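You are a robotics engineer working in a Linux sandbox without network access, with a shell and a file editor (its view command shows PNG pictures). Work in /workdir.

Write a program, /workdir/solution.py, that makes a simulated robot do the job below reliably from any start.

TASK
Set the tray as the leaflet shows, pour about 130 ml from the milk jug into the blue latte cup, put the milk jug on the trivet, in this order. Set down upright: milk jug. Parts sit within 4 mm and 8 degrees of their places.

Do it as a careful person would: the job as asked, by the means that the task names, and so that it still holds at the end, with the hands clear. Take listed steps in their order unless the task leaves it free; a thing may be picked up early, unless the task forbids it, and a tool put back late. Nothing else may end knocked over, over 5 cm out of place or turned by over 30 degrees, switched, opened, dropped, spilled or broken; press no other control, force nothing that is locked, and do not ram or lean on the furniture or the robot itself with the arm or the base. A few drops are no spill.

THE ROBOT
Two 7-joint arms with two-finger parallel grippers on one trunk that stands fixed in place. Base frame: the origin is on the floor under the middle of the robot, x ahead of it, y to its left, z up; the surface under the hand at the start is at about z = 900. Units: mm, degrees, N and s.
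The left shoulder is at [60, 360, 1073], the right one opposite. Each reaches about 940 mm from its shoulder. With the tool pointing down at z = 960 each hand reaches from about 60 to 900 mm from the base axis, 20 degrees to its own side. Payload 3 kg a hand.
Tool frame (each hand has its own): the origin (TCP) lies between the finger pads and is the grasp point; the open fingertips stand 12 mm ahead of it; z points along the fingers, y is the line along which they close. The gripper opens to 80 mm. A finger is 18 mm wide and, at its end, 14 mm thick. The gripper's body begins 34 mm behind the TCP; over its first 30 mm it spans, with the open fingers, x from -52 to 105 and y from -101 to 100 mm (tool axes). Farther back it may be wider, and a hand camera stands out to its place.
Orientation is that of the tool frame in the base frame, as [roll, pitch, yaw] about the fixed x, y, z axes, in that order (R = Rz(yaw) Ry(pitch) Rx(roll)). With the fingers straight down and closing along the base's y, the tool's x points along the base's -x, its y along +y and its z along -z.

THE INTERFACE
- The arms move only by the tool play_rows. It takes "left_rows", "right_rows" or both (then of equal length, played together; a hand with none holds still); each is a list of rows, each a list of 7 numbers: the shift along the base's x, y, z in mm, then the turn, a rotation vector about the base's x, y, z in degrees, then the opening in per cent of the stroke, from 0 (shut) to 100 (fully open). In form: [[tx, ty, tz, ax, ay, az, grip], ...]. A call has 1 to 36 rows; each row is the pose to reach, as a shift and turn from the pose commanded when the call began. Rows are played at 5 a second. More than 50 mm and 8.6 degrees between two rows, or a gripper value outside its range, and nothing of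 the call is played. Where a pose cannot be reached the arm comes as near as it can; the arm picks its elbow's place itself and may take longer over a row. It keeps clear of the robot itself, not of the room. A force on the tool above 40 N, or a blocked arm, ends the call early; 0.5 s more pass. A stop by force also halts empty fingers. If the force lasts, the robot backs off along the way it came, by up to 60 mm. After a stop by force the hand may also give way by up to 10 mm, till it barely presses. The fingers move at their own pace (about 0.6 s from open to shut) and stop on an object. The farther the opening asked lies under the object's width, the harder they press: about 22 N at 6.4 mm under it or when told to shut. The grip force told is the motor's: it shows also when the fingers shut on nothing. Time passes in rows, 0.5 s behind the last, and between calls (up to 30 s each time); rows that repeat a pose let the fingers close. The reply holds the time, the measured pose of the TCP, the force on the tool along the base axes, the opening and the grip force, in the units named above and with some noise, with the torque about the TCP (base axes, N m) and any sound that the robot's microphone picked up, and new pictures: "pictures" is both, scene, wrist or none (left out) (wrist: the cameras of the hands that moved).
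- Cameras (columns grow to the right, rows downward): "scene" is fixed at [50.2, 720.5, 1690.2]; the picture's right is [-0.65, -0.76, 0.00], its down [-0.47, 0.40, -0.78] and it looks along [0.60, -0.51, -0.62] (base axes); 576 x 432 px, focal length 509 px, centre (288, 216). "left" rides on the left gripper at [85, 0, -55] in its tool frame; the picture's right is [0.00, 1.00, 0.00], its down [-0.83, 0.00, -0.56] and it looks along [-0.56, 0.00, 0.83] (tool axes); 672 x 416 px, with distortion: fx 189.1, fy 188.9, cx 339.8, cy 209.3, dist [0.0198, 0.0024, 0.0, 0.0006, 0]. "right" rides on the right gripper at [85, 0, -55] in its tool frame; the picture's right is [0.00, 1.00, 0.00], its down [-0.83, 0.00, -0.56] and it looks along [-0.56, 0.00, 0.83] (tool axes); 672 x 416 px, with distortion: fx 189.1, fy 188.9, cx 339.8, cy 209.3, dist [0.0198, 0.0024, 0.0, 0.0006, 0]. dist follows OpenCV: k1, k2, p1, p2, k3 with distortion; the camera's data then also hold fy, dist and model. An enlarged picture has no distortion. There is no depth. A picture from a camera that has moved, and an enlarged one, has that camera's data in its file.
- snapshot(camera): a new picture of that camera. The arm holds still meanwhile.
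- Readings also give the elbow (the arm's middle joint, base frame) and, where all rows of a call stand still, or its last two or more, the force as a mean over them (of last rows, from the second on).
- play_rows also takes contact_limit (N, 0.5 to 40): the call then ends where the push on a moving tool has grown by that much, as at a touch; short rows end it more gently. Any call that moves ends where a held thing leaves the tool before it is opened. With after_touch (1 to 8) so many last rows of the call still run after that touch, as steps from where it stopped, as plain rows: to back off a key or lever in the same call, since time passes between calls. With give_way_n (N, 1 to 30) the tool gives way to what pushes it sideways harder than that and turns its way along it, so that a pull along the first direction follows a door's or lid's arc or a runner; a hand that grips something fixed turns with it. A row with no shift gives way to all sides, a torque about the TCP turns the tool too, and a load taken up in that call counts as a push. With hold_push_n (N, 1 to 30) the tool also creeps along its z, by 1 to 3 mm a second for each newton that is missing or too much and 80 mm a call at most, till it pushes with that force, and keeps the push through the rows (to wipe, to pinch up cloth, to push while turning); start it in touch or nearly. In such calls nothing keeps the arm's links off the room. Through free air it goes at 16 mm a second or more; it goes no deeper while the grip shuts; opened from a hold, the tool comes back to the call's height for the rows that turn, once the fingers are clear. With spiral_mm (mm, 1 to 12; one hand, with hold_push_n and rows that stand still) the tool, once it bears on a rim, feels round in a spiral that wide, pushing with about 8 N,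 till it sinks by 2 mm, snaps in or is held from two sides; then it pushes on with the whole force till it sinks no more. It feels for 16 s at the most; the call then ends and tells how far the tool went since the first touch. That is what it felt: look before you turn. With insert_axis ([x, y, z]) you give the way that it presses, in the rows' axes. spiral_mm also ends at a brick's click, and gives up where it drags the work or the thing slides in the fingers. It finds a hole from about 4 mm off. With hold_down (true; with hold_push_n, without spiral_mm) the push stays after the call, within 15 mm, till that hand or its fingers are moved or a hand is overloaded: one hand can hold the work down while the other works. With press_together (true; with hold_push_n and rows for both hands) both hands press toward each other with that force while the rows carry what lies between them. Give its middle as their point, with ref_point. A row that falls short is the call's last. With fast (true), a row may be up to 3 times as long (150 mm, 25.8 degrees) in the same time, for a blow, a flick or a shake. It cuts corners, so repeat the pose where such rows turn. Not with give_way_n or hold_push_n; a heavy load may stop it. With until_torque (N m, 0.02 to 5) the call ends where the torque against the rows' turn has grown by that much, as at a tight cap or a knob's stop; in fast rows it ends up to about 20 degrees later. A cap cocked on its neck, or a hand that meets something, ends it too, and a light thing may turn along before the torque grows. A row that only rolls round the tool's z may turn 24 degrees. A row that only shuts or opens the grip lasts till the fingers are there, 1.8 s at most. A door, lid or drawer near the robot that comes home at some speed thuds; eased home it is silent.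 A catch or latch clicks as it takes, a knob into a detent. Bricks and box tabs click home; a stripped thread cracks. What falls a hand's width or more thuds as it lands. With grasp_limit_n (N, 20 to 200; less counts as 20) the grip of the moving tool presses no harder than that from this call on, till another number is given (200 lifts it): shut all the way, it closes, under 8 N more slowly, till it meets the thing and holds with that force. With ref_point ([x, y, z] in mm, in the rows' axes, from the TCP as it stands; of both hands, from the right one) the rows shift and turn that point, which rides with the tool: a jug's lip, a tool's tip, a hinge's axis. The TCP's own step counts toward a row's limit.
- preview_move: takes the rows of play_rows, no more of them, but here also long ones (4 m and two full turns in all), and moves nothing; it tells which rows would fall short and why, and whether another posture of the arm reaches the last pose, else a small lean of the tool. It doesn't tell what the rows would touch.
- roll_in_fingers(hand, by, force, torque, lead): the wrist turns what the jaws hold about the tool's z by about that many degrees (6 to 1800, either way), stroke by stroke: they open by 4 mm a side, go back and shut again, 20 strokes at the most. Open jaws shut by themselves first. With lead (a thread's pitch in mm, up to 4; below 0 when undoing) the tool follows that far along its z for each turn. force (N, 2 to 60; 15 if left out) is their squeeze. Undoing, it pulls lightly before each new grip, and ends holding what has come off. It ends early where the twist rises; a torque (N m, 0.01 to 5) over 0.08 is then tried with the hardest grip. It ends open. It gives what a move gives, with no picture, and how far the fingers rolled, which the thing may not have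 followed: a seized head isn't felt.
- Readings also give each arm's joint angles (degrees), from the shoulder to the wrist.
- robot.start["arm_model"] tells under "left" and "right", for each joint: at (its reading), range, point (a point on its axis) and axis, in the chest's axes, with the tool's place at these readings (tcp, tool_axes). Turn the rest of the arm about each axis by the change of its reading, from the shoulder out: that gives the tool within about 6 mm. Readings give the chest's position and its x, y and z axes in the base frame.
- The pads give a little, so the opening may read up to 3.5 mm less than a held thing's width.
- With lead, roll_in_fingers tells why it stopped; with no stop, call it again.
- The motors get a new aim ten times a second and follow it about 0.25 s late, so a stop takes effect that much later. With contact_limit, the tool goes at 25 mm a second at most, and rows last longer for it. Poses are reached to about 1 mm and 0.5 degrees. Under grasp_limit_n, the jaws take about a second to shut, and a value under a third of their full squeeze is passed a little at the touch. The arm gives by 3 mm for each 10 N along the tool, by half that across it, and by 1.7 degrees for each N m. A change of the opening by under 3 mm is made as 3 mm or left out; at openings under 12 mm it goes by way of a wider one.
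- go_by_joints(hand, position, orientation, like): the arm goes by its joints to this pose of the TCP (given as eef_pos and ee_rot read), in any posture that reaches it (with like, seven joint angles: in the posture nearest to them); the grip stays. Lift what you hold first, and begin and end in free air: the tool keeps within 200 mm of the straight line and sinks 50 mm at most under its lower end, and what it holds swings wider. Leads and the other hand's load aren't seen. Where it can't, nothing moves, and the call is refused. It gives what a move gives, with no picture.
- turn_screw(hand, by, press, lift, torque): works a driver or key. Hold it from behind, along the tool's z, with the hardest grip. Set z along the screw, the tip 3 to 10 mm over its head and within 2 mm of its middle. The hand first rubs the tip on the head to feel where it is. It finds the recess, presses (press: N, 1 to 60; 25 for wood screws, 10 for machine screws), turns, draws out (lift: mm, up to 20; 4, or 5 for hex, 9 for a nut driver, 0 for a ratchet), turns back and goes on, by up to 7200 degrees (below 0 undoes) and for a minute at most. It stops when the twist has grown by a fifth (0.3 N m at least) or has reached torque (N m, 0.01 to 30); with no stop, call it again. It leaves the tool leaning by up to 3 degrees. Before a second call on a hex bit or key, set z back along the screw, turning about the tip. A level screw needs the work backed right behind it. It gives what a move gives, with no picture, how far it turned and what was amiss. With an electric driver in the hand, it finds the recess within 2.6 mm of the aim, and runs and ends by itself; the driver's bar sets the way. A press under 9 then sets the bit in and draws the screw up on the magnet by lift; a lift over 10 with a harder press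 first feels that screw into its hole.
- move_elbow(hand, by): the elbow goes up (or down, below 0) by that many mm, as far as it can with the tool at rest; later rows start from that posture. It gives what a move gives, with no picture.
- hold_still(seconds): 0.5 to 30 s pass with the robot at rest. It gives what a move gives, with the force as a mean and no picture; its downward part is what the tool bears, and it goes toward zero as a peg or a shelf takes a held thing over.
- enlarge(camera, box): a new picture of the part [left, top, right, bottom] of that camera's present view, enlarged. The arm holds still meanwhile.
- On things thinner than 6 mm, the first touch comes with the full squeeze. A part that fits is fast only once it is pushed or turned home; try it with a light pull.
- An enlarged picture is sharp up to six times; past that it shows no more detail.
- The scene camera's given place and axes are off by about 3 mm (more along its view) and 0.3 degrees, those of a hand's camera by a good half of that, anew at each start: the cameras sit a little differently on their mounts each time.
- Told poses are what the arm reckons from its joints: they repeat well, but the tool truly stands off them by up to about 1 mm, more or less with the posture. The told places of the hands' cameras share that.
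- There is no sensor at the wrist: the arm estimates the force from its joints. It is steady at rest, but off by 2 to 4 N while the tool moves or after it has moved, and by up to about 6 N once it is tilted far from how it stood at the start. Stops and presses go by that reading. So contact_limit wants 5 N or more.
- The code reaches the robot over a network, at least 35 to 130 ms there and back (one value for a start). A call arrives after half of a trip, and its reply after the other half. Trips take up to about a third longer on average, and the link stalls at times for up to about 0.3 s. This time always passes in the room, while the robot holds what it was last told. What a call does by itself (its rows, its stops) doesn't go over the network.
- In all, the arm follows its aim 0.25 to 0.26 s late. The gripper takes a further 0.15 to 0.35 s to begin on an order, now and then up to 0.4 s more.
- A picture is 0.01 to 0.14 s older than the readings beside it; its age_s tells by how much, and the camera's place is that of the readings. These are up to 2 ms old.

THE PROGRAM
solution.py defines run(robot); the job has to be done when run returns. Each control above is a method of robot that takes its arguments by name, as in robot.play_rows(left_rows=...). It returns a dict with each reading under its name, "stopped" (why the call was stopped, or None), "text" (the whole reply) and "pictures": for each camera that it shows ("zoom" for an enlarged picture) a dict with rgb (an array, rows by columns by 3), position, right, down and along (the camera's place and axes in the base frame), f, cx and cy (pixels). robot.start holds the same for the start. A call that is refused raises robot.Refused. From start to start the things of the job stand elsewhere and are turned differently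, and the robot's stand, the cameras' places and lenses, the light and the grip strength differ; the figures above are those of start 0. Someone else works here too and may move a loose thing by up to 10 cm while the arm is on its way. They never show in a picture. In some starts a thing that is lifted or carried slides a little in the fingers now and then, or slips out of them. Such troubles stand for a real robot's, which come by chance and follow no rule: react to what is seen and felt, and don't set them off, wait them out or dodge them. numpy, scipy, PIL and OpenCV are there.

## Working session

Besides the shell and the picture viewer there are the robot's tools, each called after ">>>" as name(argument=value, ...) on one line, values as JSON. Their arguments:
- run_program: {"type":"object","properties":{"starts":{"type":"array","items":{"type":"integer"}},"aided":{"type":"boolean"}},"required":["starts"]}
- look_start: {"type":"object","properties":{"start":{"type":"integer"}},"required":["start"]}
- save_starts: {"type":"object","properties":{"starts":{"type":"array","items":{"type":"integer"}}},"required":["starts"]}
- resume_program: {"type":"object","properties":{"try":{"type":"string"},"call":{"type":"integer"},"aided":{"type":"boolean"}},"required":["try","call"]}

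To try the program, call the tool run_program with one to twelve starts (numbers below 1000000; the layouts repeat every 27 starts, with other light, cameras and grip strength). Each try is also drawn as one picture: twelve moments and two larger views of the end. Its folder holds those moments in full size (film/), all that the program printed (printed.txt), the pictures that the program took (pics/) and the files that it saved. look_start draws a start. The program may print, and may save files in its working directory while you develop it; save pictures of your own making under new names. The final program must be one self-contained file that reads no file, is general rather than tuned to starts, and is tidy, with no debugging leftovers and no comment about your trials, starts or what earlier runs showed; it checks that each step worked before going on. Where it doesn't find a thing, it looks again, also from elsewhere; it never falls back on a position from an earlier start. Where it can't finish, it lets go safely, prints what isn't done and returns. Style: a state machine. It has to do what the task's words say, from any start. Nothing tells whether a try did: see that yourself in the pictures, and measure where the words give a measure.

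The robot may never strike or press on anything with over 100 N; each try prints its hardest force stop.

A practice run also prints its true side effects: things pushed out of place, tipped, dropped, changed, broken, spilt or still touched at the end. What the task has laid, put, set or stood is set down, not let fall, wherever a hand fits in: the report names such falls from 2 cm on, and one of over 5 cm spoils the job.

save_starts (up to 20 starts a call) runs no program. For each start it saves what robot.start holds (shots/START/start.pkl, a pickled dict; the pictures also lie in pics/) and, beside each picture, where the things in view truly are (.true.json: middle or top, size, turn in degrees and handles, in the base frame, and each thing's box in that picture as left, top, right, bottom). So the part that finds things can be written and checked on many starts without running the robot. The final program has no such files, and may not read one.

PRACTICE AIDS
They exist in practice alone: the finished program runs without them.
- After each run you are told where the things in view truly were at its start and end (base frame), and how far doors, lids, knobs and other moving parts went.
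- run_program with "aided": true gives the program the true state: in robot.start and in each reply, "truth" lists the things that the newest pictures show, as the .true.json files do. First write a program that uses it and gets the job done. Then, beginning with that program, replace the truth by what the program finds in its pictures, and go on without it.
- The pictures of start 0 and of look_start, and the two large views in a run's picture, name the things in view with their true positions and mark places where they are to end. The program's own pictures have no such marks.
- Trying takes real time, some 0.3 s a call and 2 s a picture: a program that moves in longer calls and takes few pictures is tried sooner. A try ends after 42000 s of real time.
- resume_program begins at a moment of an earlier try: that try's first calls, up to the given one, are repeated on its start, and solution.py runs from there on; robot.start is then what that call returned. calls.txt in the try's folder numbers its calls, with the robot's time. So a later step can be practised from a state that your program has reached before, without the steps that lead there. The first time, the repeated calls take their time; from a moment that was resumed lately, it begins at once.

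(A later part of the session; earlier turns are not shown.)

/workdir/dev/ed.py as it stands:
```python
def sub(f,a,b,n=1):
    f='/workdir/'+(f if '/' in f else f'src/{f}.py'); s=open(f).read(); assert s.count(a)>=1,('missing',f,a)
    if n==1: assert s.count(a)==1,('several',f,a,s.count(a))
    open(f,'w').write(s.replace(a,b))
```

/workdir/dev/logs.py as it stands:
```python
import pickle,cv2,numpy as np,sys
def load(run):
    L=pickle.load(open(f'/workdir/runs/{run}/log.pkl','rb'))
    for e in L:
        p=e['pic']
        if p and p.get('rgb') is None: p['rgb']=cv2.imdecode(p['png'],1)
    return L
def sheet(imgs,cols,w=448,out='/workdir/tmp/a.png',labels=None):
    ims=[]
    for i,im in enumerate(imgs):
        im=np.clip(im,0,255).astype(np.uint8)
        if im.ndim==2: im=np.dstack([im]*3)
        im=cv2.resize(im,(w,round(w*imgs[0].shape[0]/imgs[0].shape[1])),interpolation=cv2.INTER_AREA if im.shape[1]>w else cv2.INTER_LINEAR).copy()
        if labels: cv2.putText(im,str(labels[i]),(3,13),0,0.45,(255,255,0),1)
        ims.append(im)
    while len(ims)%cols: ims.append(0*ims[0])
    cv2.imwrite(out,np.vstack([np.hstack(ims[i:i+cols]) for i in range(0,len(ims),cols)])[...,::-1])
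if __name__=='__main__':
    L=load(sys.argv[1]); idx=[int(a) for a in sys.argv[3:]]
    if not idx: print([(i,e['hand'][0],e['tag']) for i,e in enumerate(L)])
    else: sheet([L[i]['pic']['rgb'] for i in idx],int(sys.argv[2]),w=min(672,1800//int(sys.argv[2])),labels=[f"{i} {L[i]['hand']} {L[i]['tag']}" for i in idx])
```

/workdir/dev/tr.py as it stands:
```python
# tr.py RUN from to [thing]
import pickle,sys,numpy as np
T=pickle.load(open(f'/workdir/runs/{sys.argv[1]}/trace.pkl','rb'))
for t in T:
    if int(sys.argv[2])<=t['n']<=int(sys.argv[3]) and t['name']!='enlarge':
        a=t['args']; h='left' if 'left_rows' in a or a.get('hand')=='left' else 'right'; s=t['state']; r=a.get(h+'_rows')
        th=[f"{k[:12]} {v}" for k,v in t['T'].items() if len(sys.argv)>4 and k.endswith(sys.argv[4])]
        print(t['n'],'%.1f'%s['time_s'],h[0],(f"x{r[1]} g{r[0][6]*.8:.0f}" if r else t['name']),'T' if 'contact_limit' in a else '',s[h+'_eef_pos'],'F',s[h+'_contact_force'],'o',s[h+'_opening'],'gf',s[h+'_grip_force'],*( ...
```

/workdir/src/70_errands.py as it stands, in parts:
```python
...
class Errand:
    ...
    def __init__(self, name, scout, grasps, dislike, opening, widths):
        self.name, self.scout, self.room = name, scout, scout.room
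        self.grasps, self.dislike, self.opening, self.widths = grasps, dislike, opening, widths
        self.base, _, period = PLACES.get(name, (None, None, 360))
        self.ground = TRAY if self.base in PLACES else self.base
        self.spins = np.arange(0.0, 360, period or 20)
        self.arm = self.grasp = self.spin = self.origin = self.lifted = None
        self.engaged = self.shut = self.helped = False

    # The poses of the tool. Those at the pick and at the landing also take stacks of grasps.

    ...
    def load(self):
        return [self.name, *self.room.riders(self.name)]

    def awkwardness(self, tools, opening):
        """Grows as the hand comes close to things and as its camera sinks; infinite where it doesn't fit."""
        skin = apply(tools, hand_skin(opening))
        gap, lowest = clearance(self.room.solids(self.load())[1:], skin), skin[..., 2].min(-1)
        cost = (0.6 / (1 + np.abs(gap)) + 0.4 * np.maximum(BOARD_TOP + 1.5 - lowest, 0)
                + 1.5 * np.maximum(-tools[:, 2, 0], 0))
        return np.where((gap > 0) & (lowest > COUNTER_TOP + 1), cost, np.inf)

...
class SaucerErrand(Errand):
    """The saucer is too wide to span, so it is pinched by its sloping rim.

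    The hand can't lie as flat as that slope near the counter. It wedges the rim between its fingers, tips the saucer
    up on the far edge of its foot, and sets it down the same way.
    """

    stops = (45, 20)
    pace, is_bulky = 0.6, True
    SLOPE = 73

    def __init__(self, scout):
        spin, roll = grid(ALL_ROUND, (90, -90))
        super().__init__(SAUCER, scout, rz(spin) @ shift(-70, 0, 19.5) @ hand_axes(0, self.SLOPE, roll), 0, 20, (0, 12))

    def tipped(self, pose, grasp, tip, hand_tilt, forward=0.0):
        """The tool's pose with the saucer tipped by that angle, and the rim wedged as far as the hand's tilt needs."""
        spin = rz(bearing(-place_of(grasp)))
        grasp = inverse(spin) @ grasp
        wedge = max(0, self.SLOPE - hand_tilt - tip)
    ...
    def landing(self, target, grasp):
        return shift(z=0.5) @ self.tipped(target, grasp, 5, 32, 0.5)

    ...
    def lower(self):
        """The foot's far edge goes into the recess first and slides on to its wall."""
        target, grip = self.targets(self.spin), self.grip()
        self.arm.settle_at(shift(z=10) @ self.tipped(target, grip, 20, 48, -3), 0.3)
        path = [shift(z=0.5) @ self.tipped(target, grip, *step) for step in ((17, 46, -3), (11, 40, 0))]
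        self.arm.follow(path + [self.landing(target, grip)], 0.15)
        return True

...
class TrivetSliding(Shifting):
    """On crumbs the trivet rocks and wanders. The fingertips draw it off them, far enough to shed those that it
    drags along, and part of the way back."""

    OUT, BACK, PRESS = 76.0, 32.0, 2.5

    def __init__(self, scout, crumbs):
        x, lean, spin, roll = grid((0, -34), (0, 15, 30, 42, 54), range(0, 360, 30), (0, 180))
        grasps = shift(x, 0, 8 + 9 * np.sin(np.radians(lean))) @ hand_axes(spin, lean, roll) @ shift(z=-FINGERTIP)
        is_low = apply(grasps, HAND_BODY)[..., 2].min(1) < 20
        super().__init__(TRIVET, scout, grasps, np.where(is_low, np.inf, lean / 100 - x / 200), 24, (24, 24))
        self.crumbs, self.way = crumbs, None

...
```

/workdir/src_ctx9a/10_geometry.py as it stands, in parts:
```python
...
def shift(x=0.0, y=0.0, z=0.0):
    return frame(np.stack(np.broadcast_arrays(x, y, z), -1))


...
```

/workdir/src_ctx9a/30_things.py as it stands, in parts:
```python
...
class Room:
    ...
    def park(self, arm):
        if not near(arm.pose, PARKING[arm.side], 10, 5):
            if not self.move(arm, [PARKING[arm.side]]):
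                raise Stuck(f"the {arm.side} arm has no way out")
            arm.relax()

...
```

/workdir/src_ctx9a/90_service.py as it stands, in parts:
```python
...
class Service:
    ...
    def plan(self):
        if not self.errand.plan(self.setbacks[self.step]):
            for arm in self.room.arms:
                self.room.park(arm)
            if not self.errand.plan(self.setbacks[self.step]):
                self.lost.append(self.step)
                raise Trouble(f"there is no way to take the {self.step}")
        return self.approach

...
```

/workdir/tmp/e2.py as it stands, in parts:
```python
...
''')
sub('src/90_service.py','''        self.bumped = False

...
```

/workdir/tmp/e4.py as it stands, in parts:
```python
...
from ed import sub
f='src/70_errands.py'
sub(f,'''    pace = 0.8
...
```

```bash
cd /workdir && for s in 30 33 34; do echo == $s; awk '/approach saucer/{p=1} /approach green/{p=0} p' runs/027_start$s/dev.txt | cut -c1-170 | grep -v -E "recover|search"; done
```

```text
== 30
 52   79.3 approach saucer right o 80.0 q [16 -7 -2 98  0 89 14]
 56   88.5   #44 track saucer r True 0.79/0.51/0.79/0.51 moved 1.8 err [-0.2  1.1  0.8] tilt 0.3/0 
 58   90.7   #45 track saucer r True 0.74/0.41/0.74/0.41 moved 0.6 err [-0.1  0.8  0.3] tilt 0.3/0 
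 60   92.5   #46 track saucer r True 0.70/0.37/0.70/0.38 moved 0.5 err [0.2 0.5 0.5] tilt 0.3/0 
 60   92.5 take saucer right o 20.4 q [ 32  18  14 113 -34  61  34]
 66  102.7   #47 track saucer r True 0.63/0.24/0.70/0.29 moved 9.1 err [-6.3  9.3  7.9] tilt 32.3/31 held o=0.4
 66  102.7 carry saucer right o 0.4 q [ 38  20  11 108 -48  77  40]
 67  107.7 set_down saucer right o 0.4 q [ 53  37  19  86 -74  58  18]
 70  109.5   #49 track tray lr True 0.56/0.09/0.58/0.10 moved 1.5 err [ 0.1  1.9 -1.1] tilt 0.4/0 yaw 0.4 
 72  109.5   #51 track saucer lr True 0.38/0.05/0.63/0.18 moved 4.4 err [-5.1  7.3 12.6] tilt 34.5/34 held o=0.4
 76  117.1   #53 track tray lr True 0.62/0.11/0.61/0.11 moved 0.3 err [ 0.2  2.  -1.3] tilt 0.3/0 yaw 0.4 
 78  117.1   #55 track saucer lr True 0.60/0.19/0.70/0.29 moved 14.3 err [-0.2  2.6 -0.9] tilt 31.2/32 held o=0.4
 81  124.1   #57 track tray lr True 0.64/0.13/0.63/0.12 moved 0.1 err [ 0.2  2.1 -1.4] tilt 0.3/0 yaw 0.4 
 83  124.1   #59 track saucer lr True 0.38/0.05/0.69/0.23 moved 8.4 err [-0.8  3.   0.6] tilt 37.7/38 held o=0.4
 85  132.2   stopped: stopped in row 1 (right hand): the held thing left the tool; the commanded pose is now the measured one
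 85  132.2 SETBACK the right arm was stopped: stopped in row 1 (right hand): the held thing left the tool; the commanded pose is now the measured one 
 87  132.2   #61 track saucer lr False 0.16/-0.06/0.17/-0.06 moved 0.0 err [-13.5   0.3  -0.1] tilt 40.8/0 held o=0.0
 97  142.6   #65 spot saucer True 0.70* 0.22! 0.18! | 0.80* err [ 0.2  2.4 -0.9] tilt 0.4/0 cpu 1.6
101  151.9 SETBACK there is no way to take the latte saucer 
107  157.6   #69 spot saucer True 0.66* 0.17! 0.16! | 0.80* err [0.6 2.9 0.4] tilt 0.5/0 cpu 1.6
107  157.6 approach saucer right o 24.0 q [  6  16  56  75 -13  96  60]
111  167.0   #70 track saucer r True 0.74/0.46/0.74/0.46 moved 2.4 err [-0.3  0.9  0.7] tilt 0.3/0 
113  169.1   #71 track saucer r True 0.69/0.37/0.70/0.37 moved 1.2 err [0.7 0.6 1.1] tilt 0.3/0 
116  171.6   #72 track saucer r True 0.69/0.37/0.70/0.37 moved 0.9 err [0.2 0.2 0.6] tilt 0.2/0 
116  171.6 take saucer right o 20.0 q [ 25  41  47  95 -64  50 -11]
119  175.6   stopped: stopped in row 2 (right hand): the force on the tool changed by as much as was asked; the commanded pose now lies on the row's line, as far along as
121  181.9   TRUTH MOVED tray [485.0, 225.0, 908.0] [487.0, 228.0, 908.0] yaw -92.0 -92.0 tilt 0
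122  181.9   #73 track saucer r True 0.73/0.30/0.75/0.32 moved 4.7 err [ 0.8 -0.   0.5] tilt 26.2/26 held o=0.4
122  181.9 carry saucer right o 0.4 q [ 31  35  39  98 -84  44   6]
123  184.0 set_down saucer right o 0.4 q [ 37  34  36  96 -86  54  16]
126  185.7   #75 track tray lr True 0.62/0.12/0.60/0.11 moved 3.2 err [ 0.2  1.5 -1.1] tilt 0.3/0 yaw 0.0 
128  185.7   #77 track saucer lr True 0.74/0.34/0.74/0.34 moved 2.3 err [ 1.   1.6 -0.8] tilt 20.2/20 held o=0.4
135  204.0 check saucer right o 24.4 q [ 32  37  43  94 -66  56   2]
137  204.0   #79 track tray lr True 0.72/0.14/0.72/0.14 moved 1.1 err [ 0.7  2.3 -1.5] tilt 0.4/0 yaw -0.0 
139  204.0   #81 track saucer lr True 0.69/0.38/0.71/0.39 moved 3.1 err [ 1.8  0.8 -2. ] tilt 4.7/5 
139  204.0   placed saucer True [1.3 1.9 0.  4.7] TRUE [ 0.  -1.7  2.5] yaw 0.0 tilt 5
== 33
 52   93.7 approach saucer right o 80.0 q [-1 14  2 72  0 94  1]
 56  103.9   #44 track saucer r True 0.76/0.48/0.76/0.48 moved 1.4 err [ 0.1 -0.4  0.2] tilt 0.2/0 
 58  106.1   #45 track saucer r True 0.69/0.36/0.68/0.36 moved 0.3 err [-0.1 -0.3  0.3] tilt 0.4/0 
 61  108.8   #46 track saucer r True 0.65/0.33/0.65/0.33 moved 0.2 err [-0.  -0.1  0.3] tilt 0.2/0 
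 61  108.8 take saucer right o 19.9 q [ -4  44  11  72  16  78 -33]
 67  119.3   #47 track saucer r True 0.77/0.33/0.78/0.34 moved 3.6 err [ 2.1 -4.8  3.1] tilt 27.6/27 held o=1.2
 67  119.3 carry saucer right o 1.2 q [-10  50  17  61  26  94 -32]
 68  125.4 set_down saucer right o 1.2 q [ 12  40  27  85  41  54 -12]
 71  127.7   #49 track tray lr True 0.68/0.22/0.68/0.22 moved 0.4 err [ 0.4 -0.4 -0.7] tilt 0.1/0 yaw 0.2 
 73  127.7   #51 track saucer lr True 0.79/0.42/0.78/0.42 moved 5.2 err [ 1.3 -1.2  1.2] tilt 22.8/23 held o=1.2
 79  146.2 check saucer right o 24.2 q [19 37 17 84 25 56 -1]
 81  146.2   #53 track tray lr True 0.74/0.28/0.74/0.28 moved 0.1 err [ 0.4 -0.4 -0.6] tilt 0.1/0 yaw 0.1 
 83  146.2   #55 track saucer lr True 0.74/0.45/0.76/0.46 moved 5.5 err [ 0.2 -1.1 -0.6] tilt 5.9/6 
 83  146.2   placed saucer False [2.7 2.5 0.  5.9] TRUE [3.  1.  2.5] yaw 0.0 tilt 6
 87  156.7   #57 track tray lr True 0.74/0.39/0.74/0.39 moved 0.4 err [ 0.4 -0.8 -0.6] tilt 0.2/0 yaw 0.0 
 89  156.7   #59 track saucer lr True 0.80/0.52/0.80/0.52 moved 0.7 err [ 0.5 -1.2  0. ] tilt 6.1/6 
 89  156.7   placed saucer False [2.4 3.  0.  6.1] TRUE [3.  1.  2.5] yaw 0.0 tilt 6
 89  156.7 SETBACK the latte saucer doesn't sit right 
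 89  156.7 approach saucer right o 24.2 q [24  6 10 82 -1 92 33]
 93  169.5   #60 track saucer r True 0.74/0.46/0.75/0.47 moved 0.6 err [ 0.4 -0.8  0.5] tilt 5.9/6 
 95  171.9   #61 track saucer r True 0.69/0.38/0.68/0.37 moved 0.7 err [ 0.1 -0.6  1. ] tilt 6.1/6 
 98  174.5   #62 track saucer r True 0.66/0.34/0.66/0.34 moved 0.1 err [ 0.  -0.5  1. ] tilt 6.2/6 
 98  174.5 take saucer right o 20.3 q [ 41  35  16  90 -42  52  -1]
103  185.4   TRUTH MOVED tray [605.0, 110.0, 908.0] [608.0, 110.0, 908.0] yaw -90.0 -91.0 tilt 0
104  185.4   #63 track saucer r True 0.72/0.30/0.78/0.35 moved 6.8 err [-0.3  0.4  0.6] tilt 29.7/30 held o=0.8
104  185.4 carry saucer right o 0.8 q [ 50  32   7  92 -61  52  13]
105  187.4 set_down saucer right o 0.8 q [ 53  31   5  93 -67  54  19]
108  189.7   #65 track tray lr True 0.64/0.13/0.64/0.13 moved 2.4 err [-0.2 -0.5 -0.3] tilt 0.2/0 yaw 0.4 
110  189.7   #67 track saucer lr True 0.74/0.31/0.74/0.31 moved 1.4 err [-1.3  0.6  1. ] tilt 24.6/25 held o=0.8
116  206.9 check saucer right o 24.2 q [ 45  31  14  92 -47  53   6]
118  206.9   #69 track tray lr True 0.69/0.14/0.69/0.14 moved 0.4 err [ 0.2 -0.5 -0.2] tilt 0.2/0 yaw 0.5 
120  206.9   #71 track saucer lr True 0.75/0.39/0.75/0.39 moved 0.7 err [ 0.8 -0.3  0.9] tilt 0.3/0 
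120  206.9   placed saucer True [0.4 0.6 0.  0.3] TRUE [ 0.  -1.4 -0.5] yaw 0.0 tilt 0
== 34
 50   91.2 approach saucer right o 80.1 q [-6 11  2 76  0 93 -3]
 54  101.3   #42 track saucer r True 0.74/0.46/0.74/0.46 moved 0.9 err [-0.4  0.5  0.1] tilt 0.2/0 
 56  103.6   #43 track saucer r True 0.69/0.36/0.68/0.36 moved 0.2 err [-0.3  0.3  0.1] tilt 0.5/0 
 59  106.0   #44 track saucer r True 0.63/0.31/0.63/0.31 moved 0.4 err [-0.2  0.1 -0.2] tilt 0.4/0 
 59  106.0 take saucer right o 20.2 q [ -8  26   8 101  24  63 -28]
 64  115.5   #45 track saucer r True 0.75/0.32/0.75/0.32 moved 2.6 err [ 0.3 -0.1 -0.2] tilt 26.1/26 held o=0.7
 64  115.5 carry saucer right o 0.7 q [-15  28  13  96  38  76 -34]
 65  120.6 set_down saucer right o 0.7 q [  8  31  26  97  48  52 -16]
 68  122.7   #47 track tray lr True 0.67/0.22/0.68/0.22 moved 0.7 err [-0.5  0.6 -1.1] tilt 0.2/0 yaw -0.0 
 70  122.7   #49 track saucer lr True 0.80/0.43/0.79/0.42 moved 0.6 err [-0.2  0.4 -0.3] tilt 21.1/21 held o=0.7
 77  141.1 check saucer right o 23.8 q [16 28 17 98 30 50 -3]
 79  141.1   #51 track tray lr True 0.70/0.26/0.70/0.26 moved 0.4 err [-0.4  0.4 -1.4] tilt 0.1/0 yaw -0.1 
 81  141.1   #53 track saucer lr True 0.73/0.44/0.74/0.45 moved 5.2 err [-0.1  0.  -1.1] tilt 5.1/6 
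 81  141.1   placed saucer False [2.5 2.7 0.  5.1] TRUE [3.  0.3 2.5] yaw 0.0 tilt 6
 85  152.0   #55 track tray lr True 0.71/0.37/0.72/0.37 moved 0.8 err [-1.   0.7 -0.9] tilt 0.2/0 yaw 0.0 
 87  152.0   #57 track saucer lr True 0.79/0.51/0.80/0.52 moved 1.0 err [-0.1  0.8 -0. ] tilt 5.3/6 
 87  152.0   placed saucer False [2.2 3.3 0.  5.3] TRUE [3.  0.3 2.5] yaw 0.0 tilt 6
 87  152.0 SETBACK the latte saucer doesn't sit right 
 87  152.0 approach saucer left o 80.1 q [ -6 -13  11 103   3  90   5]
 91  165.4   #58 track saucer l True 0.78/0.50/0.78/0.50 moved 1.0 err [0.5 0.  0.1] tilt 5.4/6 
 93  167.6   #59 track saucer l True 0.73/0.39/0.73/0.39 moved 0.4 err [ 0.4 -0.2  0.3] tilt 5.6/6 
 95  169.3   #60 track saucer l True 0.75/0.40/0.74/0.40 moved 0.2 err [ 0.3 -0.2  0.5] tilt 5.6/6 
 95  169.3 take saucer left o 19.7 q [ 15  28  24  98 -32  76  52]
 97  172.2   TRUTH MOVED saucer [592.0, 140.0, 924.0] [592.0, 142.0, 921.0] yaw -87.0 -86.0 tilt 0
100  178.8   #61 track saucer l True 0.54/0.17/0.78/0.34 moved 7.4 err [-0.1  0.2 -0.6] tilt 28.9/29 held o=0.9
100  178.8 carry saucer left o 0.9 q [ 23  32  19  88 -41  97  52]
101  181.4 set_down saucer left o 0.9 q [ 28  48  14  60 -36 119  58]
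104  184.6   #63 track tray lr True 0.66/0.24/0.67/0.24 moved 1.0 err [-0.3  0.3 -0.7] tilt 0.1/0 yaw -0.1 
106  184.6   #65 track saucer lr True 0.73/0.30/0.73/0.30 moved 1.2 err [-0.2  1.2 -0.6] tilt 23.4/24 held o=0.9
113  202.1 check saucer left o 24.0 q [ 20  41  20  71 -28  99  63]
115  202.1   #67 track tray lr True 0.70/0.26/0.70/0.26 moved 0.2 err [-0.3  0.2 -0.5] tilt 0.1/0 yaw -0.0 
117  202.1   #69 track saucer lr True 0.73/0.44/0.73/0.44 moved 1.0 err [-0.4  0.5  0.6] tilt 0.4/0 
117  202.1   placed saucer True [0.8 0.7 0.  0.4] TRUE [ 1.   0.3 -0.5] yaw 0.0 tilt 0
```

```bash
cd /workdir && cat > dev/sl.py <<'E'
# sl.py RUNprefix.. : the saucer's true place (forward, aside; from the hand's view) while it is lowered
import pickle,sys,glob,re,os,numpy as np
from scipy.spatial.transform import Rotation
for d in sorted(sum([glob.glob(f'/workdir/runs/{p}*') for p in sys.argv[1:]],[])):
    if not os.path.exists(d+'/trace.pkl'): continue
    T={t['n']:t for t in pickle.load(open(d+'/trace.pkl','rb'))}
    for m in re.finditer(r'^ *(\d+) +[\d.]+ check saucer (\w+)',open(d+'/dev.txt').read(),re.M):
        n,h=int(m[1]),m[2]; out=[]
        for k in range(n-7,n+1):
            t=T[k]
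            if t['name']!='play_rows': continue
            R=Rotation.from_euler('xyz',t['state'][h+'_ee_rot'],degrees=True).as_matrix(); f=R[:,2]*(1,1,0); f/=np.linalg.norm(f); s=np.cross((0,0,1),f)
            c,y,_=t['T']['serving board']; g=np.array(c)-78*np.array([np.cos(np.radians(y)),np.sin(np.radians(y)),0]); p,_,tl=t['T']['latte saucer']; e=np.array(p)-g
            fw=e@f-(np.cos(np.radians(tl))*-30+30+10.5*np.sin(np.radians(tl)))
            out.append('%4.1f,%4.1f z%d t%d F%2.0f'%(fw,e@s,p[2]-900,tl,np.array(t['state'][h+'_contact_force'])@f))
        print(d[14:17],d[23:],h[0],' | '.join(out[-6:]))
E
python3 dev/sl.py 026 027 018
```

```text
018 13 r -6.1,-0.1 z35 t24 F-3 | -1.8, 0.1 z25 t7 F-3 |  0.7,-0.1 z21 t0 F-1 |  0.7,-0.1 z21 t0 F-1 |  0.7,-0.1 z21 t0 F-1 |  0.7,-0.1 z21 t0 F-2
018 18 r -5.1,-2.8 z36 t24 F-0 |  0.4,-1.6 z24 t4 F 1 |  0.3,-1.2 z21 t0 F-0 |  0.3,-1.2 z21 t0 F-0 |  0.3,-1.2 z21 t0 F-0 |  0.3,-1.2 z21 t0 F-0
018 3 r -6.6,-0.0 z37 t24 F 2 | -2.2, 0.2 z25 t7 F-1 |  0.3,-0.0 z21 t0 F 2 |  0.3,-0.0 z21 t0 F 2 |  0.3,-0.0 z21 t0 F 2 |  0.3,-0.0 z21 t0 F 1
018 5 l  9.2,-1.1 z36 t21 F-3 | 13.0, 1.3 z30 t6 F-0 | 14.1, 0.1 z26 t0 F-3 | 14.1, 0.1 z26 t0 F-3 | 14.1, 0.1 z26 t0 F-3 | 14.1, 0.3 z26 t0 F-1
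018 5 l  0.2,-2.2 z34 t23 F-2 |  0.5,-1.3 z25 t6 F-7 | -2.2,-0.8 z24 t5 F-2 | -1.7,-0.8 z23 t3 F-1 | -1.1,-0.8 z21 t0 F-1 | -1.1,-0.8 z21 t0 F-2
026 27 r -6.4, 1.0 z36 t24 F-2 | -1.1, 0.0 z25 t6 F-1 | -0.8, 0.4 z21 t0 F-2 | -0.8, 0.4 z21 t0 F-2 | -0.8, 0.4 z21 t0 F-2 | -0.8, 0.4 z21 t0 F-1
026 28 r -7.1,-1.0 z36 t24 F-4 | -1.5, 0.0 z25 t7 F-2 | -0.9,-1.0 z23 t3 F-1 | -1.2,-0.7 z21 t0 F-1 | -1.2,-0.7 z21 t0 F-1 | -1.2,-0.7 z21 t0 F-1
026 29 r -4.8,-1.4 z35 t24 F 2 |  0.8,-1.4 z24 t6 F 2 |  2.0,-0.4 z22 t1 F 1 |  1.3,-0.2 z21 t0 F 1 |  1.3,-0.2 z21 t0 F 1 |  1.3,-0.2 z21 t0 F 2
026 30 r -8.3, 1.4 z35 t24 F-3 | -3.0, 1.4 z25 t7 F-2 | -0.7, 0.2 z21 t0 F-1 | -0.7, 0.2 z21 t0 F-1 | -0.7, 0.2 z21 t0 F-1 | -0.7, 0.2 z21 t0 F-1
026 31 r -6.5, 0.0 z36 t24 F-3 | -1.9, 1.0 z25 t6 F 1 | -0.6, 0.0 z21 t0 F-1 | -0.6, 0.0 z21 t0 F-2 | -0.6, 0.0 z21 t0 F-2 | -0.6, 0.0 z21 t0 F-1
026 33 r -6.5, 0.9 z36 t24 F 3 | -2.8,-0.6 z25 t7 F-0 | -0.9, 0.4 z21 t0 F 2 | -0.9, 0.4 z21 t0 F 2 | -0.9, 0.4 z21 t0 F 2 | -0.9, 0.4 z21 t0 F 3
027 29 r -5.5, 0.9 z35 t24 F 2 |  1.4, 0.8 z24 t5 F 3 |  1.4, 0.9 z21 t0 F 2 |  1.4, 0.9 z21 t0 F 2 |  1.4, 0.9 z21 t0 F 2 |  1.4, 0.9 z21 t0 F 1
027 30 r -7.2, 0.2 z37 t23 F-1 | -2.9, 0.4 z25 t6 F-1 | -2.7, 0.4 z24 t5 F 0 | -2.7, 0.4 z24 t5 F-0 | -2.7, 0.4 z24 t5 F 0 | -2.7, 0.4 z24 t5 F-0
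027 32 l -6.0,-1.2 z36 t24 F-2 |  0.6,-1.3 z24 t6 F-1 | -1.7,-0.8 z23 t3 F-0 | -1.3,-0.8 z22 t1 F-0 | -0.2,-1.0 z21 t0 F-0 | -0.2,-1.0 z21 t0 F-0
027 33 r -6.9, 0.0 z36 t24 F 2 | -1.5, 0.0 z25 t7 F 1 | -4.4, 0.1 z24 t6 F 1 | -4.4, 0.1 z24 t6 F 1 | -4.4, 0.1 z24 t6 F 1 | -4.4, 0.1 z24 t6 F 3
027 33 r -7.0,-1.0 z36 t24 F-0 | -1.4,-0.0 z24 t5 F 2 | -1.3,-0.2 z21 t0 F 0 | -1.3,-0.2 z21 t0 F 0 | -1.3,-0.2 z21 t0 F 0 | -1.3,-0.2 z21 t0 F 1
027 34 r -7.6, 0.9 z36 t24 F 1 | -2.3,-0.1 z24 t6 F-2 | -4.2, 0.5 z24 t6 F-1 | -4.2, 0.5 z24 t6 F-1 | -4.2, 0.5 z24 t6 F-1 | -4.2, 0.5 z24 t6 F-2
027 34 l -8.5, 1.3 z36 t24 F-0 | -2.3, 0.0 z24 t6 F 0 | -1.1, 0.0 z21 t0 F 0 | -1.1, 0.0 z21 t0 F 0 | -1.1, 0.0 z21 t0 F 0 | -1.1, 0.0 z21 t0 F-1
027 35 r -6.4, 0.9 z36 t24 F-0 |  0.1, 0.5 z24 t6 F 1 |  0.1, 0.9 z23 t2 F-1 |  0.4, 0.9 z21 t0 F-1 |  0.4, 0.9 z21 t0 F-1 |  0.4, 0.9 z21 t0 F-1
027 36 r -2.9,-0.6 z35 t23 F 1 |  1.0,-0.1 z24 t6 F-1 |  0.7,-0.4 z23 t3 F-1 |  1.3,-0.4 z21 t0 F-0 |  1.3,-0.4 z21 t0 F-0 |  1.3,-0.4 z21 t0 F 2
027 37 r -4.4, 0.5 z36 t24 F 0 |  1.0,-0.5 z24 t6 F-2 |  0.9,-0.3 z22 t2 F-1 |  1.3,-0.3 z21 t0 F-0 |  1.3,-0.3 z21 t0 F-0 |  1.3,-0.3 z21 t0 F 0
```

```bash
cd /workdir && awk '/look_for_crumbs/{p=1} /take jug/{p=0} p' runs/027_start34/dev.txt | cut -c1-170; python3 dev/tr.py 027_start34 370 380 trivet;  python3 dev/tr.py 027_start37 262 272 trivet; awk '/approach blue/{p=1} /approach lump/{p=0} p' runs/027_start37/dev.txt | cut -c1-170; python3 dev/gr.py blue 026 027
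```

```text
361  553.3 look_for_crumbs trivet
365  565.6   #194 track trivet lr True 0.60/0.32/0.61/0.33 moved 0.7 err [-1.3  0.8 -1. ] tilt 0.3/0 
367  565.6   crumbs -70.31712303532593
367  565.6 approach trivet right o 19.7 q [ -6  21  15  62  -5  97 -83]
371  575.0   #197 track trivet r True 0.62/0.34/0.64/0.36 moved 1.3 err [-1.3 -0.2 -1.8] tilt 0.1/0 
373  577.4   #198 track trivet r True 0.57/0.26/0.59/0.29 moved 0.9 err [-0.5 -0.3 -2.3] tilt 0.7/0 
373  577.4 take trivet right o 23.6 q [  4  50  14  61 -11  70 -74]
376  581.2 carry trivet right o 23.8 q [  4  52  14  63 -12  66 -74]
377  586.5   TRUTH MOVED trivet [847.0, -198.0, 904.0] [840.0, -186.0, 904.0] yaw 39.0 37.0 tilt 0
377  586.5 set_down trivet right o 23.6 q [  7  50  14  65 -12  66 -70]
378  587.6 check trivet right o 23.6 q [  7  48  14  64 -12  69 -71]
382  595.2   #200 track trivet lr False 0.10/-0.18/0.21/-0.07 moved 0.0 err [-8.3 29.2  0. ] tilt 0.0/0 
388  598.9   #204 spot trivet True 0.69* 0.06! | 0.62* err [-0.7  1.1 -1. ] tilt 0.0/0 cpu 1.2
388  598.9 SETBACK the trivet doesn't sit right 
388  598.9 recover trivet right o 23.6 q [ -3  19  15  65  -5  97 -79]
388  598.9 search trivet right o 23.6 q [ -3  19  15  65  -5  97 -79]
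388  598.9 look_for_crumbs trivet
392  604.8   #206 track trivet lr True 0.62/0.34/0.62/0.34 moved 0.7 err [-1.   0.5 -1. ] tilt 0.2/0 
394  604.8   crumbs None
394  604.8 inspect inspection
398  613.5   #210 track tray lr True 0.74/0.26/0.74/0.27 moved 1.4 err [-1.5  0.9 -0.9] tilt 0.1/0 yaw -0.1 
400  613.5   #212 track saucer lr True 0.81/0.35/0.82/0.35 moved 0.3 err [-1.3  1.   0.3] tilt 0.3/0 
402  613.5   #214 track green lr True 0.64/0.36/0.65/0.37 moved 0.4 err [-0.9  0.9 -0.4] tilt 0.7/0 
404  613.5   #216 track blue lr True 0.73/0.43/0.73/0.43 moved 0.3 err [-1.4  1.6  0.2] tilt 0.9/0 
406  613.5   #218 track lump lr True 0.76/0.48/0.78/0.50 moved 0.4 err [-0.8  1.  -0.2] tilt 1.1/0 yaw 1.3 
408  613.5   #220 track spoon lr True 0.74/0.46/0.74/0.46 moved 0.4 err [-0.8  0.5 -0.6] tilt 0.2/0 yaw -0.6 
410  613.5   #222 track cup lr True 0.75/0.47/0.75/0.47 moved 0.1 err [-0.8  0.9  0.3] tilt 0.2/0 yaw 0.4 
410  613.5   placed saucer True [1.  0.8 0.  0.3] TRUE [ 1.   0.3 -0.5] yaw 0.0 tilt 0
410  613.5   placed green True [0.5 0.5 0.  0.7] TRUE [-0.4 -0.8  0. ] yaw 0.0 tilt 0
410  613.5   placed blue True [0.2 0.6 0.  0.9] TRUE [ 0.6 -0.1 -0.5] yaw 0.0 tilt 0
410  613.5   placed lump True [0.8 0.4 0.4 1.1] TRUE [0.  0.  0.5] yaw -1.0 tilt 0
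410  613.5   placed spoon True [1.5 0.3 0.5 0.2] TRUE [-1.9 -0.4  0. ] yaw 1.0 tilt 0
410  613.5   placed cup True [1.4 0.3 0.5 0.2] TRUE [-0.5  0.   0. ] yaw -1.0 tilt 0
410  613.5 approach jug right o 23.6 q [  7 -14  26 103   6  90 -58]
414  633.2   #223 track jug r True 0.54/0.21/0.54/0.21 moved 0.7 err [-0.6  0.2 -0.3] tilt 0.1/0 yaw 0.0 
416  635.5   #224 track jug r True 0.56/0.21/0.56/0.21 moved 1.0 err [-0.7 -0.9 -0.1] tilt 0.2/0 yaw 0.1 
370 575.0 r x7 g24  [780.9, -229.2, 1046.5] F [-1.9, -1.1, 1.4] o 23.6 gf 0.1 trivet ([847.0, -198.0, 904.0], 39.0, 0) 
372 577.4 r x5 g24  [811.7, -198.5, 955.0] F [-1.8, -1.0, 2.4] o 23.6 gf 0.0 trivet ([847.0, -198.0, 904.0], 39.0, 0) 
374 579.3 r x2 g24  [812.7, -199.4, 929.7] F [-0.4, -2.1, 2.8] o 23.6 gf 0.0 trivet ([847.0, -198.0, 904.0], 39.0, 0) 
375 580.0 r x1 g24  [812.2, -199.4, 930.8] F [-1.3, -1.3, 1.4] o 23.6 gf 0.1 trivet ([847.0, -198.0, 904.0], 39.0, 0) 
376 581.2 r x3 g24  [812.5, -198.4, 920.5] F [0.4, -1.9, 4.6] o 23.8 gf 0.7 trivet ([847.0, -198.0, 904.0], 39.0, 1) 
377 586.5 r x20 g24  [797.7, -157.7, 920.5] F [-2.3, 1.2, 1.6] o 23.6 gf 0.0 trivet ([840.0, -186.0, 904.0], 37.0, 0) 
378 587.6 r x3 g24  [797.2, -156.9, 955.2] F [0.3, 0.4, 1.0] o 23.6 gf 0.0 trivet ([840.0, -186.0, 904.0], 37.0, 0) 
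379 590.4 r x10 g24  [690.4, -267.4, 1264.7] F [-0.1, -0.1, 0.7] o 23.6 gf 0.1 trivet ([840.0, -186.0, 904.0], 37.0, 0) 
380 595.2 l x20 g24  [664.4, -35.8, 1255.8] F [1.3, 1.7, -3.6] o 24.0 gf 0.0 trivet ([840.0, -186.0, 904.0], 37.0, 0) 
262 427.6 l go_by_joints  [329.8, 400.2, 1270.5] F [-0.2, 0.1, -0.1] o 20.4 gf 0.2 trivet ([855.0, -115.0, 904.0], 169.0, 0) 
263 429.8 r x7 g24  [783.6, -151.7, 1046.2] F [0.5, 0.2, -0.5] o 25.2 gf 0.0 trivet ([855.0, -115.0, 904.0], 169.0, 0) 
265 432.2 r x4 g24  [812.9, -120.3, 955.8] F [-0.7, -0.4, -0.7] o 25.2 gf 0.1 trivet ([855.0, -115.0, 904.0], 169.0, 0) 
267 434.3 r x2 g24  [821.8, -125.7, 932.0] F [-1.0, -0.8, -0.3] o 25.2 gf 0.0 trivet ([855.0, -115.0, 904.0], 169.0, 0) 
268 435.5 r x3 g24  [821.8, -125.7, 923.1] F [0.8, 0.3, 3.2] o 25.2 gf 0.2 trivet ([855.0, -115.0, 905.0], 168.0, 1) 
269 440.3 r x21 g24  [810.6, -82.7, 922.9] F [-2.1, 2.0, 2.8] o 25.2 gf 0.0 trivet ([844.0, -72.0, 904.0], 168.0, 0) 
270 441.4 r x3 g24  [803.3, -77.6, 954.3] F [-0.4, -0.8, -2.5] o 25.2 gf 0.0 trivet ([843.0, -72.0, 904.0], 168.0, 0) 
271 444.3 r x10 g24  [703.0, -183.6, 1265.2] F [-0.2, 0.3, -1.3] o 25.2 gf 0.0 trivet ([843.0, -72.0, 904.0], 168.0, 0) 
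272 448.1 l x15 g20  [718.8, 36.7, 1267.6] F [-0.7, 0.5, 0.2] o 20.4 gf 0.0 trivet ([843.0, -72.0, 904.0], 168.0, 0) 
138  224.5 approach blue right o 40.8 q [ 17  48  38  67 -28  73 -64]
140  235.1   #79 track blue r True 0.60/0.12/0.63/0.13 moved 3.4 err [-1.3  2.3  5.3] tilt 36.0/36 
142  238.5   #80 track blue r True 0.55/0.27/0.74/0.46 moved 6.9 err [ 1.   0.3 -0.5] tilt 34.1/36 
145  241.2   #81 track blue r True 0.71/0.43/0.71/0.43 moved 0.5 err [ 0.8  0.3 -0.1] tilt 34.0/36 
145  241.2 take blue right o 61.8 q [-30   5  18 135  40  55  52]
150  248.2 SETBACK the sugar dish is not in the fingers 
150  248.2 recover blue right o 39.3 q [-29   3  18 136  41  56  53]
151  250.0 search blue right o 49.8 q [-29   3  18 136  41  56  53]
157  259.0   #85 spot blue True 0.69* | 0.74* err [-2.  -0.3 -0.6] tilt 0.8/0 cpu 0.8
157  259.0 approach blue right o 49.8 q [-34 -17   8 106   2  90 -26]
161  269.4   #86 track blue r True 0.81/0.53/0.81/0.53 moved 2.9 err [ 0.6  0.4 -0.4] tilt 1.3/0 
163  271.7   #87 track blue r True 0.70/0.42/0.71/0.43 moved 0.6 err [ 0.8  0.7 -0. ] tilt 1.5/0 
166  274.2   #88 track blue r True 0.64/0.36/0.64/0.36 moved 0.6 err [0.4 0.5 0.4] tilt 1.6/0 
166  274.2 take blue right o 61.8 q [-28   0  26 140   0  40  10]
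171  280.1   #89 track blue r True 0.59/0.27/0.60/0.28 moved 0.4 err [0.6 1.  0.2] tilt 1.2/0 held o=46.5
171  280.1 carry blue right o 46.5 q [-28  -1  26 140   0  42  10]
172  285.0 set_down blue right o 46.5 q [  8  41  37  84 -26  66  14]
173  285.0   #90 track tray r True 0.77/0.21/0.77/0.21 moved 0.9 err [ 0.2 -0.2  0. ] tilt 0.1/0 yaw -0.3 
174  285.0   #91 track blue r True 0.60/0.28/0.61/0.29 moved 0.4 err [0.8 0.6 0. ] tilt 0.3/2 held o=46.5
179  293.4 check blue right o 56.4 q [  8  40  39  82 -26  69  14]
180  293.4   #92 track tray r True 0.82/0.26/0.82/0.26 moved 0.4 err [ 0.6 -0.   0.1] tilt 0.1/0 yaw -0.3 
181  293.4   #93 track blue r True 0.78/0.50/0.78/0.50 moved 0.4 err [-0.2  0.4  0.8] tilt 1.4/0 
181  293.4   placed blue True [0.4 0.3 0.  1.4] TRUE [ 0.6 -0.1 -0.5] yaw 0.0 tilt 0
026_start27 135 r tilt 0 z 919.0 hand tilt 0 y-tilt 0 tip-centre(tool) [ 1.3  0.3 -1.7] o 46.4 gf 31.3 dF [-0. -0.  0.] -> o 46.4 31.2
026_start28 164 l tilt 0 z 919.0 hand tilt 0 y-tilt -0 tip-centre(tool) [ 1.3  0.7 -1.7] o 46.0 gf 34.2 dF [ 0.  0. -0.] -> o 46.0 34.3
026_start29 202 r tilt 0 z 919.0 hand tilt 0 y-tilt 0 tip-centre(tool) [-0.1  0.1 -1.1] o 46.6 gf 25.2 dF [-0.  1.  1.] -> o 46.6 25.0
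026_start30 191 r tilt 30 z 915.0 hand tilt 29 y-tilt -2 tip-centre(tool) [ 0.7 -0.8 -1.6] o 45.2 gf 35.3 dF [ 0. -2.  0.] -> o 45.2 35.1
026_start31 151 r tilt 0 z 919.0 hand tilt 0 y-tilt 0 tip-centre(tool) [ 0.8  0.3 -1.4] o 46.1 gf 38.9 dF [-0.  0. -1.] -> o 46.1 39.5
026_start33 138 r tilt 28 z 915.0 hand tilt 26 y-tilt 2 tip-centre(tool) [ 0.5 -1.  -4.3] o 46.0 gf 28.6 dF [ 1. -1. -1.] -> o 39.8 0.2
027_start29 136 r tilt 0 z 919.0 hand tilt 0 y-tilt -0 tip-centre(tool) [ 0.6 -0.3 -1.2] o 46.6 gf 24.7 dF [0. 1. 0.] -> o 46.6 24.9
027_start30 195 r tilt 29 z 915.0 hand tilt 28 y-tilt 2 tip-centre(tool) [ 0.3 -0.5 -1.5] o 46.4 gf 35.0 dF [ 0. -0. -0.] -> o 46.4 35.3
027_start32 142 r tilt 31 z 915.0 hand tilt 30 y-tilt -3 tip-centre(tool) [ 0.1 -0.5 -1.3] o 45.6 gf 35.5 dF [-1. -0. -1.] -> o 45.6 35.4
027_start33 190 r tilt 28 z 915.0 hand tilt 5 y-tilt 4 tip-centre(tool) [ 2.9 -0.  -0.4] o 46.0 gf 28.5 dF [-0. -0. -0.] -> o 46.0 29.0
027_start34 277 r tilt 0 z 919.0 hand tilt 0 y-tilt 0 tip-centre(tool) [ 0.4  0.5 -1.3] o 45.2 gf 37.5 dF [ 0. -0.  0.] -> o 45.2 37.3
027_start35 138 r tilt 0 z 919.0 hand tilt 0 y-tilt -0 tip-centre(tool) [ 1.3 -0.1 -1.4] o 46.4 gf 26.1 dF [ 0. -0. -0.] -> o 46.4 25.3
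027_start36 191 r tilt 0 z 919.0 hand tilt 0 y-tilt 0 tip-centre(tool) [-2.3  0.1 -1.3] o 46.2 gf 41.9 dF [-0. -0.  0.] -> o 46.2 42.6
027_start37 145 r tilt 36 z 916.0 hand tilt 34 y-tilt -1 tip-centre(tool) [ 0.1  1.  -0.8] o 45.6 gf 32.6 dF [ 0.  0. -0.] -> o 39.3 0.1
027_start37 166 r tilt 0 z 909.0 hand tilt 0 y-tilt -0 tip-centre(tool) [ 0.1  0.3 -4.8] o 46.5 gf 32.9 dF [ 0.  0. -0.] -> o 46.5 33.5
```

```bash
cd /workdir && python3 dev/tr.py 027_start37 144 152 "sugar dish"; python3 dev/tr.py 026_start33 137 146 "sugar dish"; python3 dev/logs.py 027_start37 3 80 81 82
```

```text
144 241.2 r x1 g62  [538.0, -377.2, 939.6] F [0.4, 0.6, -0.7] o 61.8 gf 0.1 sugar dish ([537.0, -361.0, 916.0], 170.0, 36) 
146 242.9 r x1 g62  [537.2, -375.9, 939.6] F [-0.1, 0.6, -0.4] o 61.8 gf 0.0 sugar dish ([537.0, -361.0, 916.0], 170.0, 36) 
147 243.7 r x1 g62  [537.3, -376.9, 939.3] F [-0.3, 0.8, -1.4] o 61.8 gf 0.1 sugar dish ([537.0, -361.0, 916.0], 170.0, 36) 
148 244.9 r x2 g62 T [537.9, -368.4, 927.0] F [0.1, -0.2, 0.2] o 61.8 gf 0.1 sugar dish ([537.0, -361.0, 916.0], 170.0, 36) 
149 247.1 r x5 g0  [538.1, -368.2, 927.0] F [0.2, -0.2, 0.3] o 45.6 gf 32.6 sugar dish ([538.0, -361.0, 916.0], 170.0, 35) 
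150 248.2 r x3 g0  [537.9, -369.0, 952.5] F [0.5, 1.0, -2.0] o 39.3 gf 0.1 sugar dish ([526.0, -372.0, 918.0], 144.0, 63) 
151 250.0 r x3 g49  [537.7, -368.9, 952.6] F [0.5, 1.0, -1.9] o 49.8 gf 0.1 sugar dish ([540.0, -374.0, 909.0], 167.0, 0) 
152 254.1 r x16 g49  [482.0, -550.4, 1274.0] F [-0.3, 1.2, -1.5] o 49.8 gf 0.0 sugar dish ([540.0, -374.0, 909.0], 167.0, 0) 
137 224.9 r x1 g62  [519.3, -426.2, 943.7] F [0.4, 1.3, -2.1] o 61.6 gf 0.1 sugar dish ([525.0, -414.0, 915.0], -150.0, 28) 
139 226.7 r x1 g62  [519.5, -426.3, 943.8] F [0.6, 0.7, -1.1] o 61.6 gf 0.1 sugar dish ([525.0, -414.0, 915.0], -150.0, 28) 
140 227.9 r x2 g62 T [521.3, -420.1, 930.3] F [0.2, -0.2, -1.1] o 61.6 gf 0.0 sugar dish ([525.0, -414.0, 915.0], -150.0, 28) 
141 229.7 r x5 g0  [521.2, -420.6, 929.7] F [-0.8, 0.5, -0.1] o 46.0 gf 28.6 sugar dish ([524.0, -413.0, 915.0], -150.0, 28) 
142 230.9 r x3 g0  [521.5, -420.5, 955.7] F [-0.8, 1.8, -3.2] o 39.8 gf 0.2 sugar dish ([514.0, -430.0, 917.0], -147.0, 41) 
143 231.7 r x18 g0  [521.5, -420.6, 956.9] F [-0.3, 1.0, -1.8] o 0.0 gf 22.6 sugar dish ([522.0, -422.0, 909.0], -138.0, 0) .0001, 0.0, 1.0]]
head pan, tilt: [-5.4, 36.7]
stopped in row 1 (right hand): the held thing left the tool; the commanded pose is now the measured one
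144 234.0 l x7 g65  [549.8, 304.3, 1265.7] F [-2.0, -0.1, 1.1] o 65.1 gf 0.1 sugar dish ([522.0, -422.0, 909.0], -138.0, 0) 
145 238.7 r x19 g0  [549.4, -85.2, 1264.8] F [1.2, 1.5, -0.2] o 0.0 gf 22.4 sugar dish ([522.0, -422.0, 909.0], -138.0, 0) 
```

View /workdir/tmp/a.png

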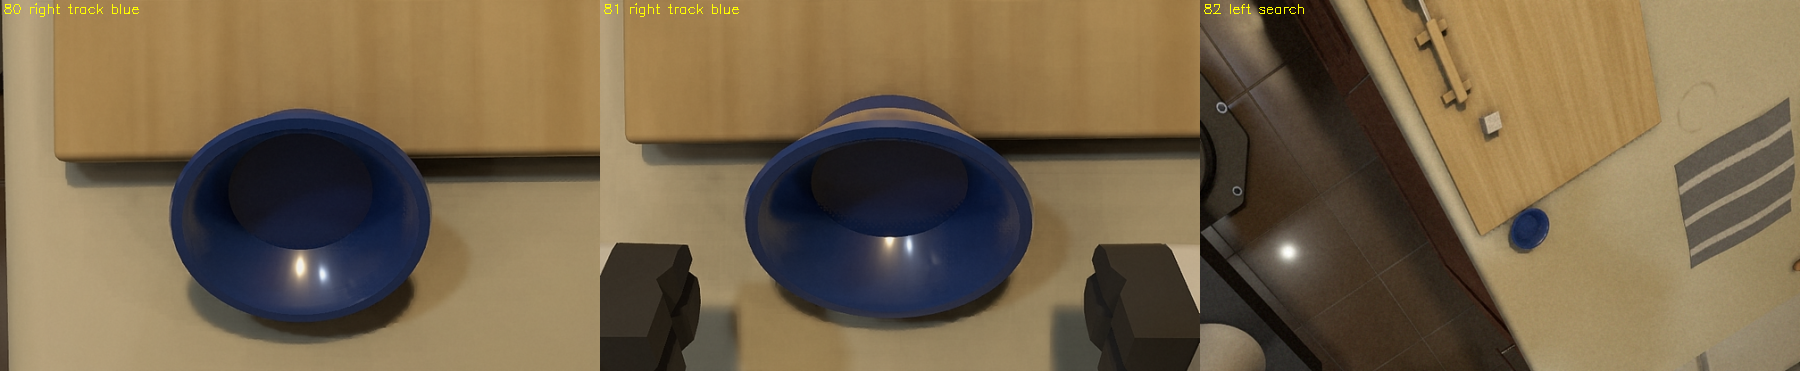

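```bash
cd /workdir/dev && export OMP_NUM_THREADS=1 OPENBLAS_NUM_THREADS=1; python3 - <<'E'
from ed import sub
sub('70_errands','''    pace, is_bulky = 0.6, True
    SLOPE = 73
''','''    pace, is_bulky = 0.6, True
    leeway = (3.0, 3.5, 0.0, 3.0)
    SLOPE = 73
''')
sub('70_errands','return shift(z=0.5) @ self.tipped(target, grasp, 5, 32, 0.5)','return shift(z=0.5) @ self.tipped(target, grasp, 3.5, 30.5, 2.5)')
sub('70_errands','for step in ((17, 46, -3), (11, 40, 0))]','for step in ((17, 46, -3), (11, 40, 1.5))]')
sub('70_errands','OUT, BACK, PRESS = 76.0, 32.0, 2.5','OUT, BACK, PRESS = 76.0, 32.0, 3.5')
sub('70_errands','''        return np.where((gap > 0) & (lowest > COUNTER_TOP + 1), cost, np.inf)''','''        return np.where((gap > -self.slack) & (lowest > COUNTER_TOP + 1), cost, np.inf)''')
sub('70_errands','''        self.engaged = self.shut = self.helped = False
''','''        self.engaged = self.shut = self.helped = False
        self.slack = 0.0    # how far the hand may reach into the things' margins
''')
sub('90_service','''                self.room.park(arm)
            if not self.errand.plan''','''                self.room.park(arm)
            self.errand.slack = 1.8
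            if not self.errand.plan''')
E
cd ..; cat dev/pt.sh; bash dev/pt.sh 2>&1 | tail -30
```

```text
cd /workdir; export OMP_NUM_THREADS=1 OPENBLAS_NUM_THREADS=1
(python3 ${1:-dev/plan_test.py} $(seq 0 13) > tmp/o1 2>&1 &  python3 ${1:-dev/plan_test.py} $(seq 14 26) > tmp/o2 2>&1; wait); cat tmp/o1 tmp/o2 | cut -c1-200 | uniq | sed 's/Done, with.*//' | paste -s -d' ' | sed 's/ calls [0-9]* relax [0-9]* t [0-9]* cpu \([0-9]*\) */\n/g; s/  */ /g' | cut -c1-330
Traceback (most recent call last): File "/workdir/dev/plan_test.py", line 5, in <module> SIZE_Z={S.TRAY:16,'crockery board':19,S.TRIVET:8,S.SAUCER:21,S.BISCUIT_DISH:22,S.SUGAR_DISH:19,S.BISCUIT:19,S.SUGAR:16,S.SPOON:8,S.CUP:65,S.JUG:110} ^^^^^^ AttributeError: module 'sol' has no attribute 'TRAY' Traceback (most recent call last
```

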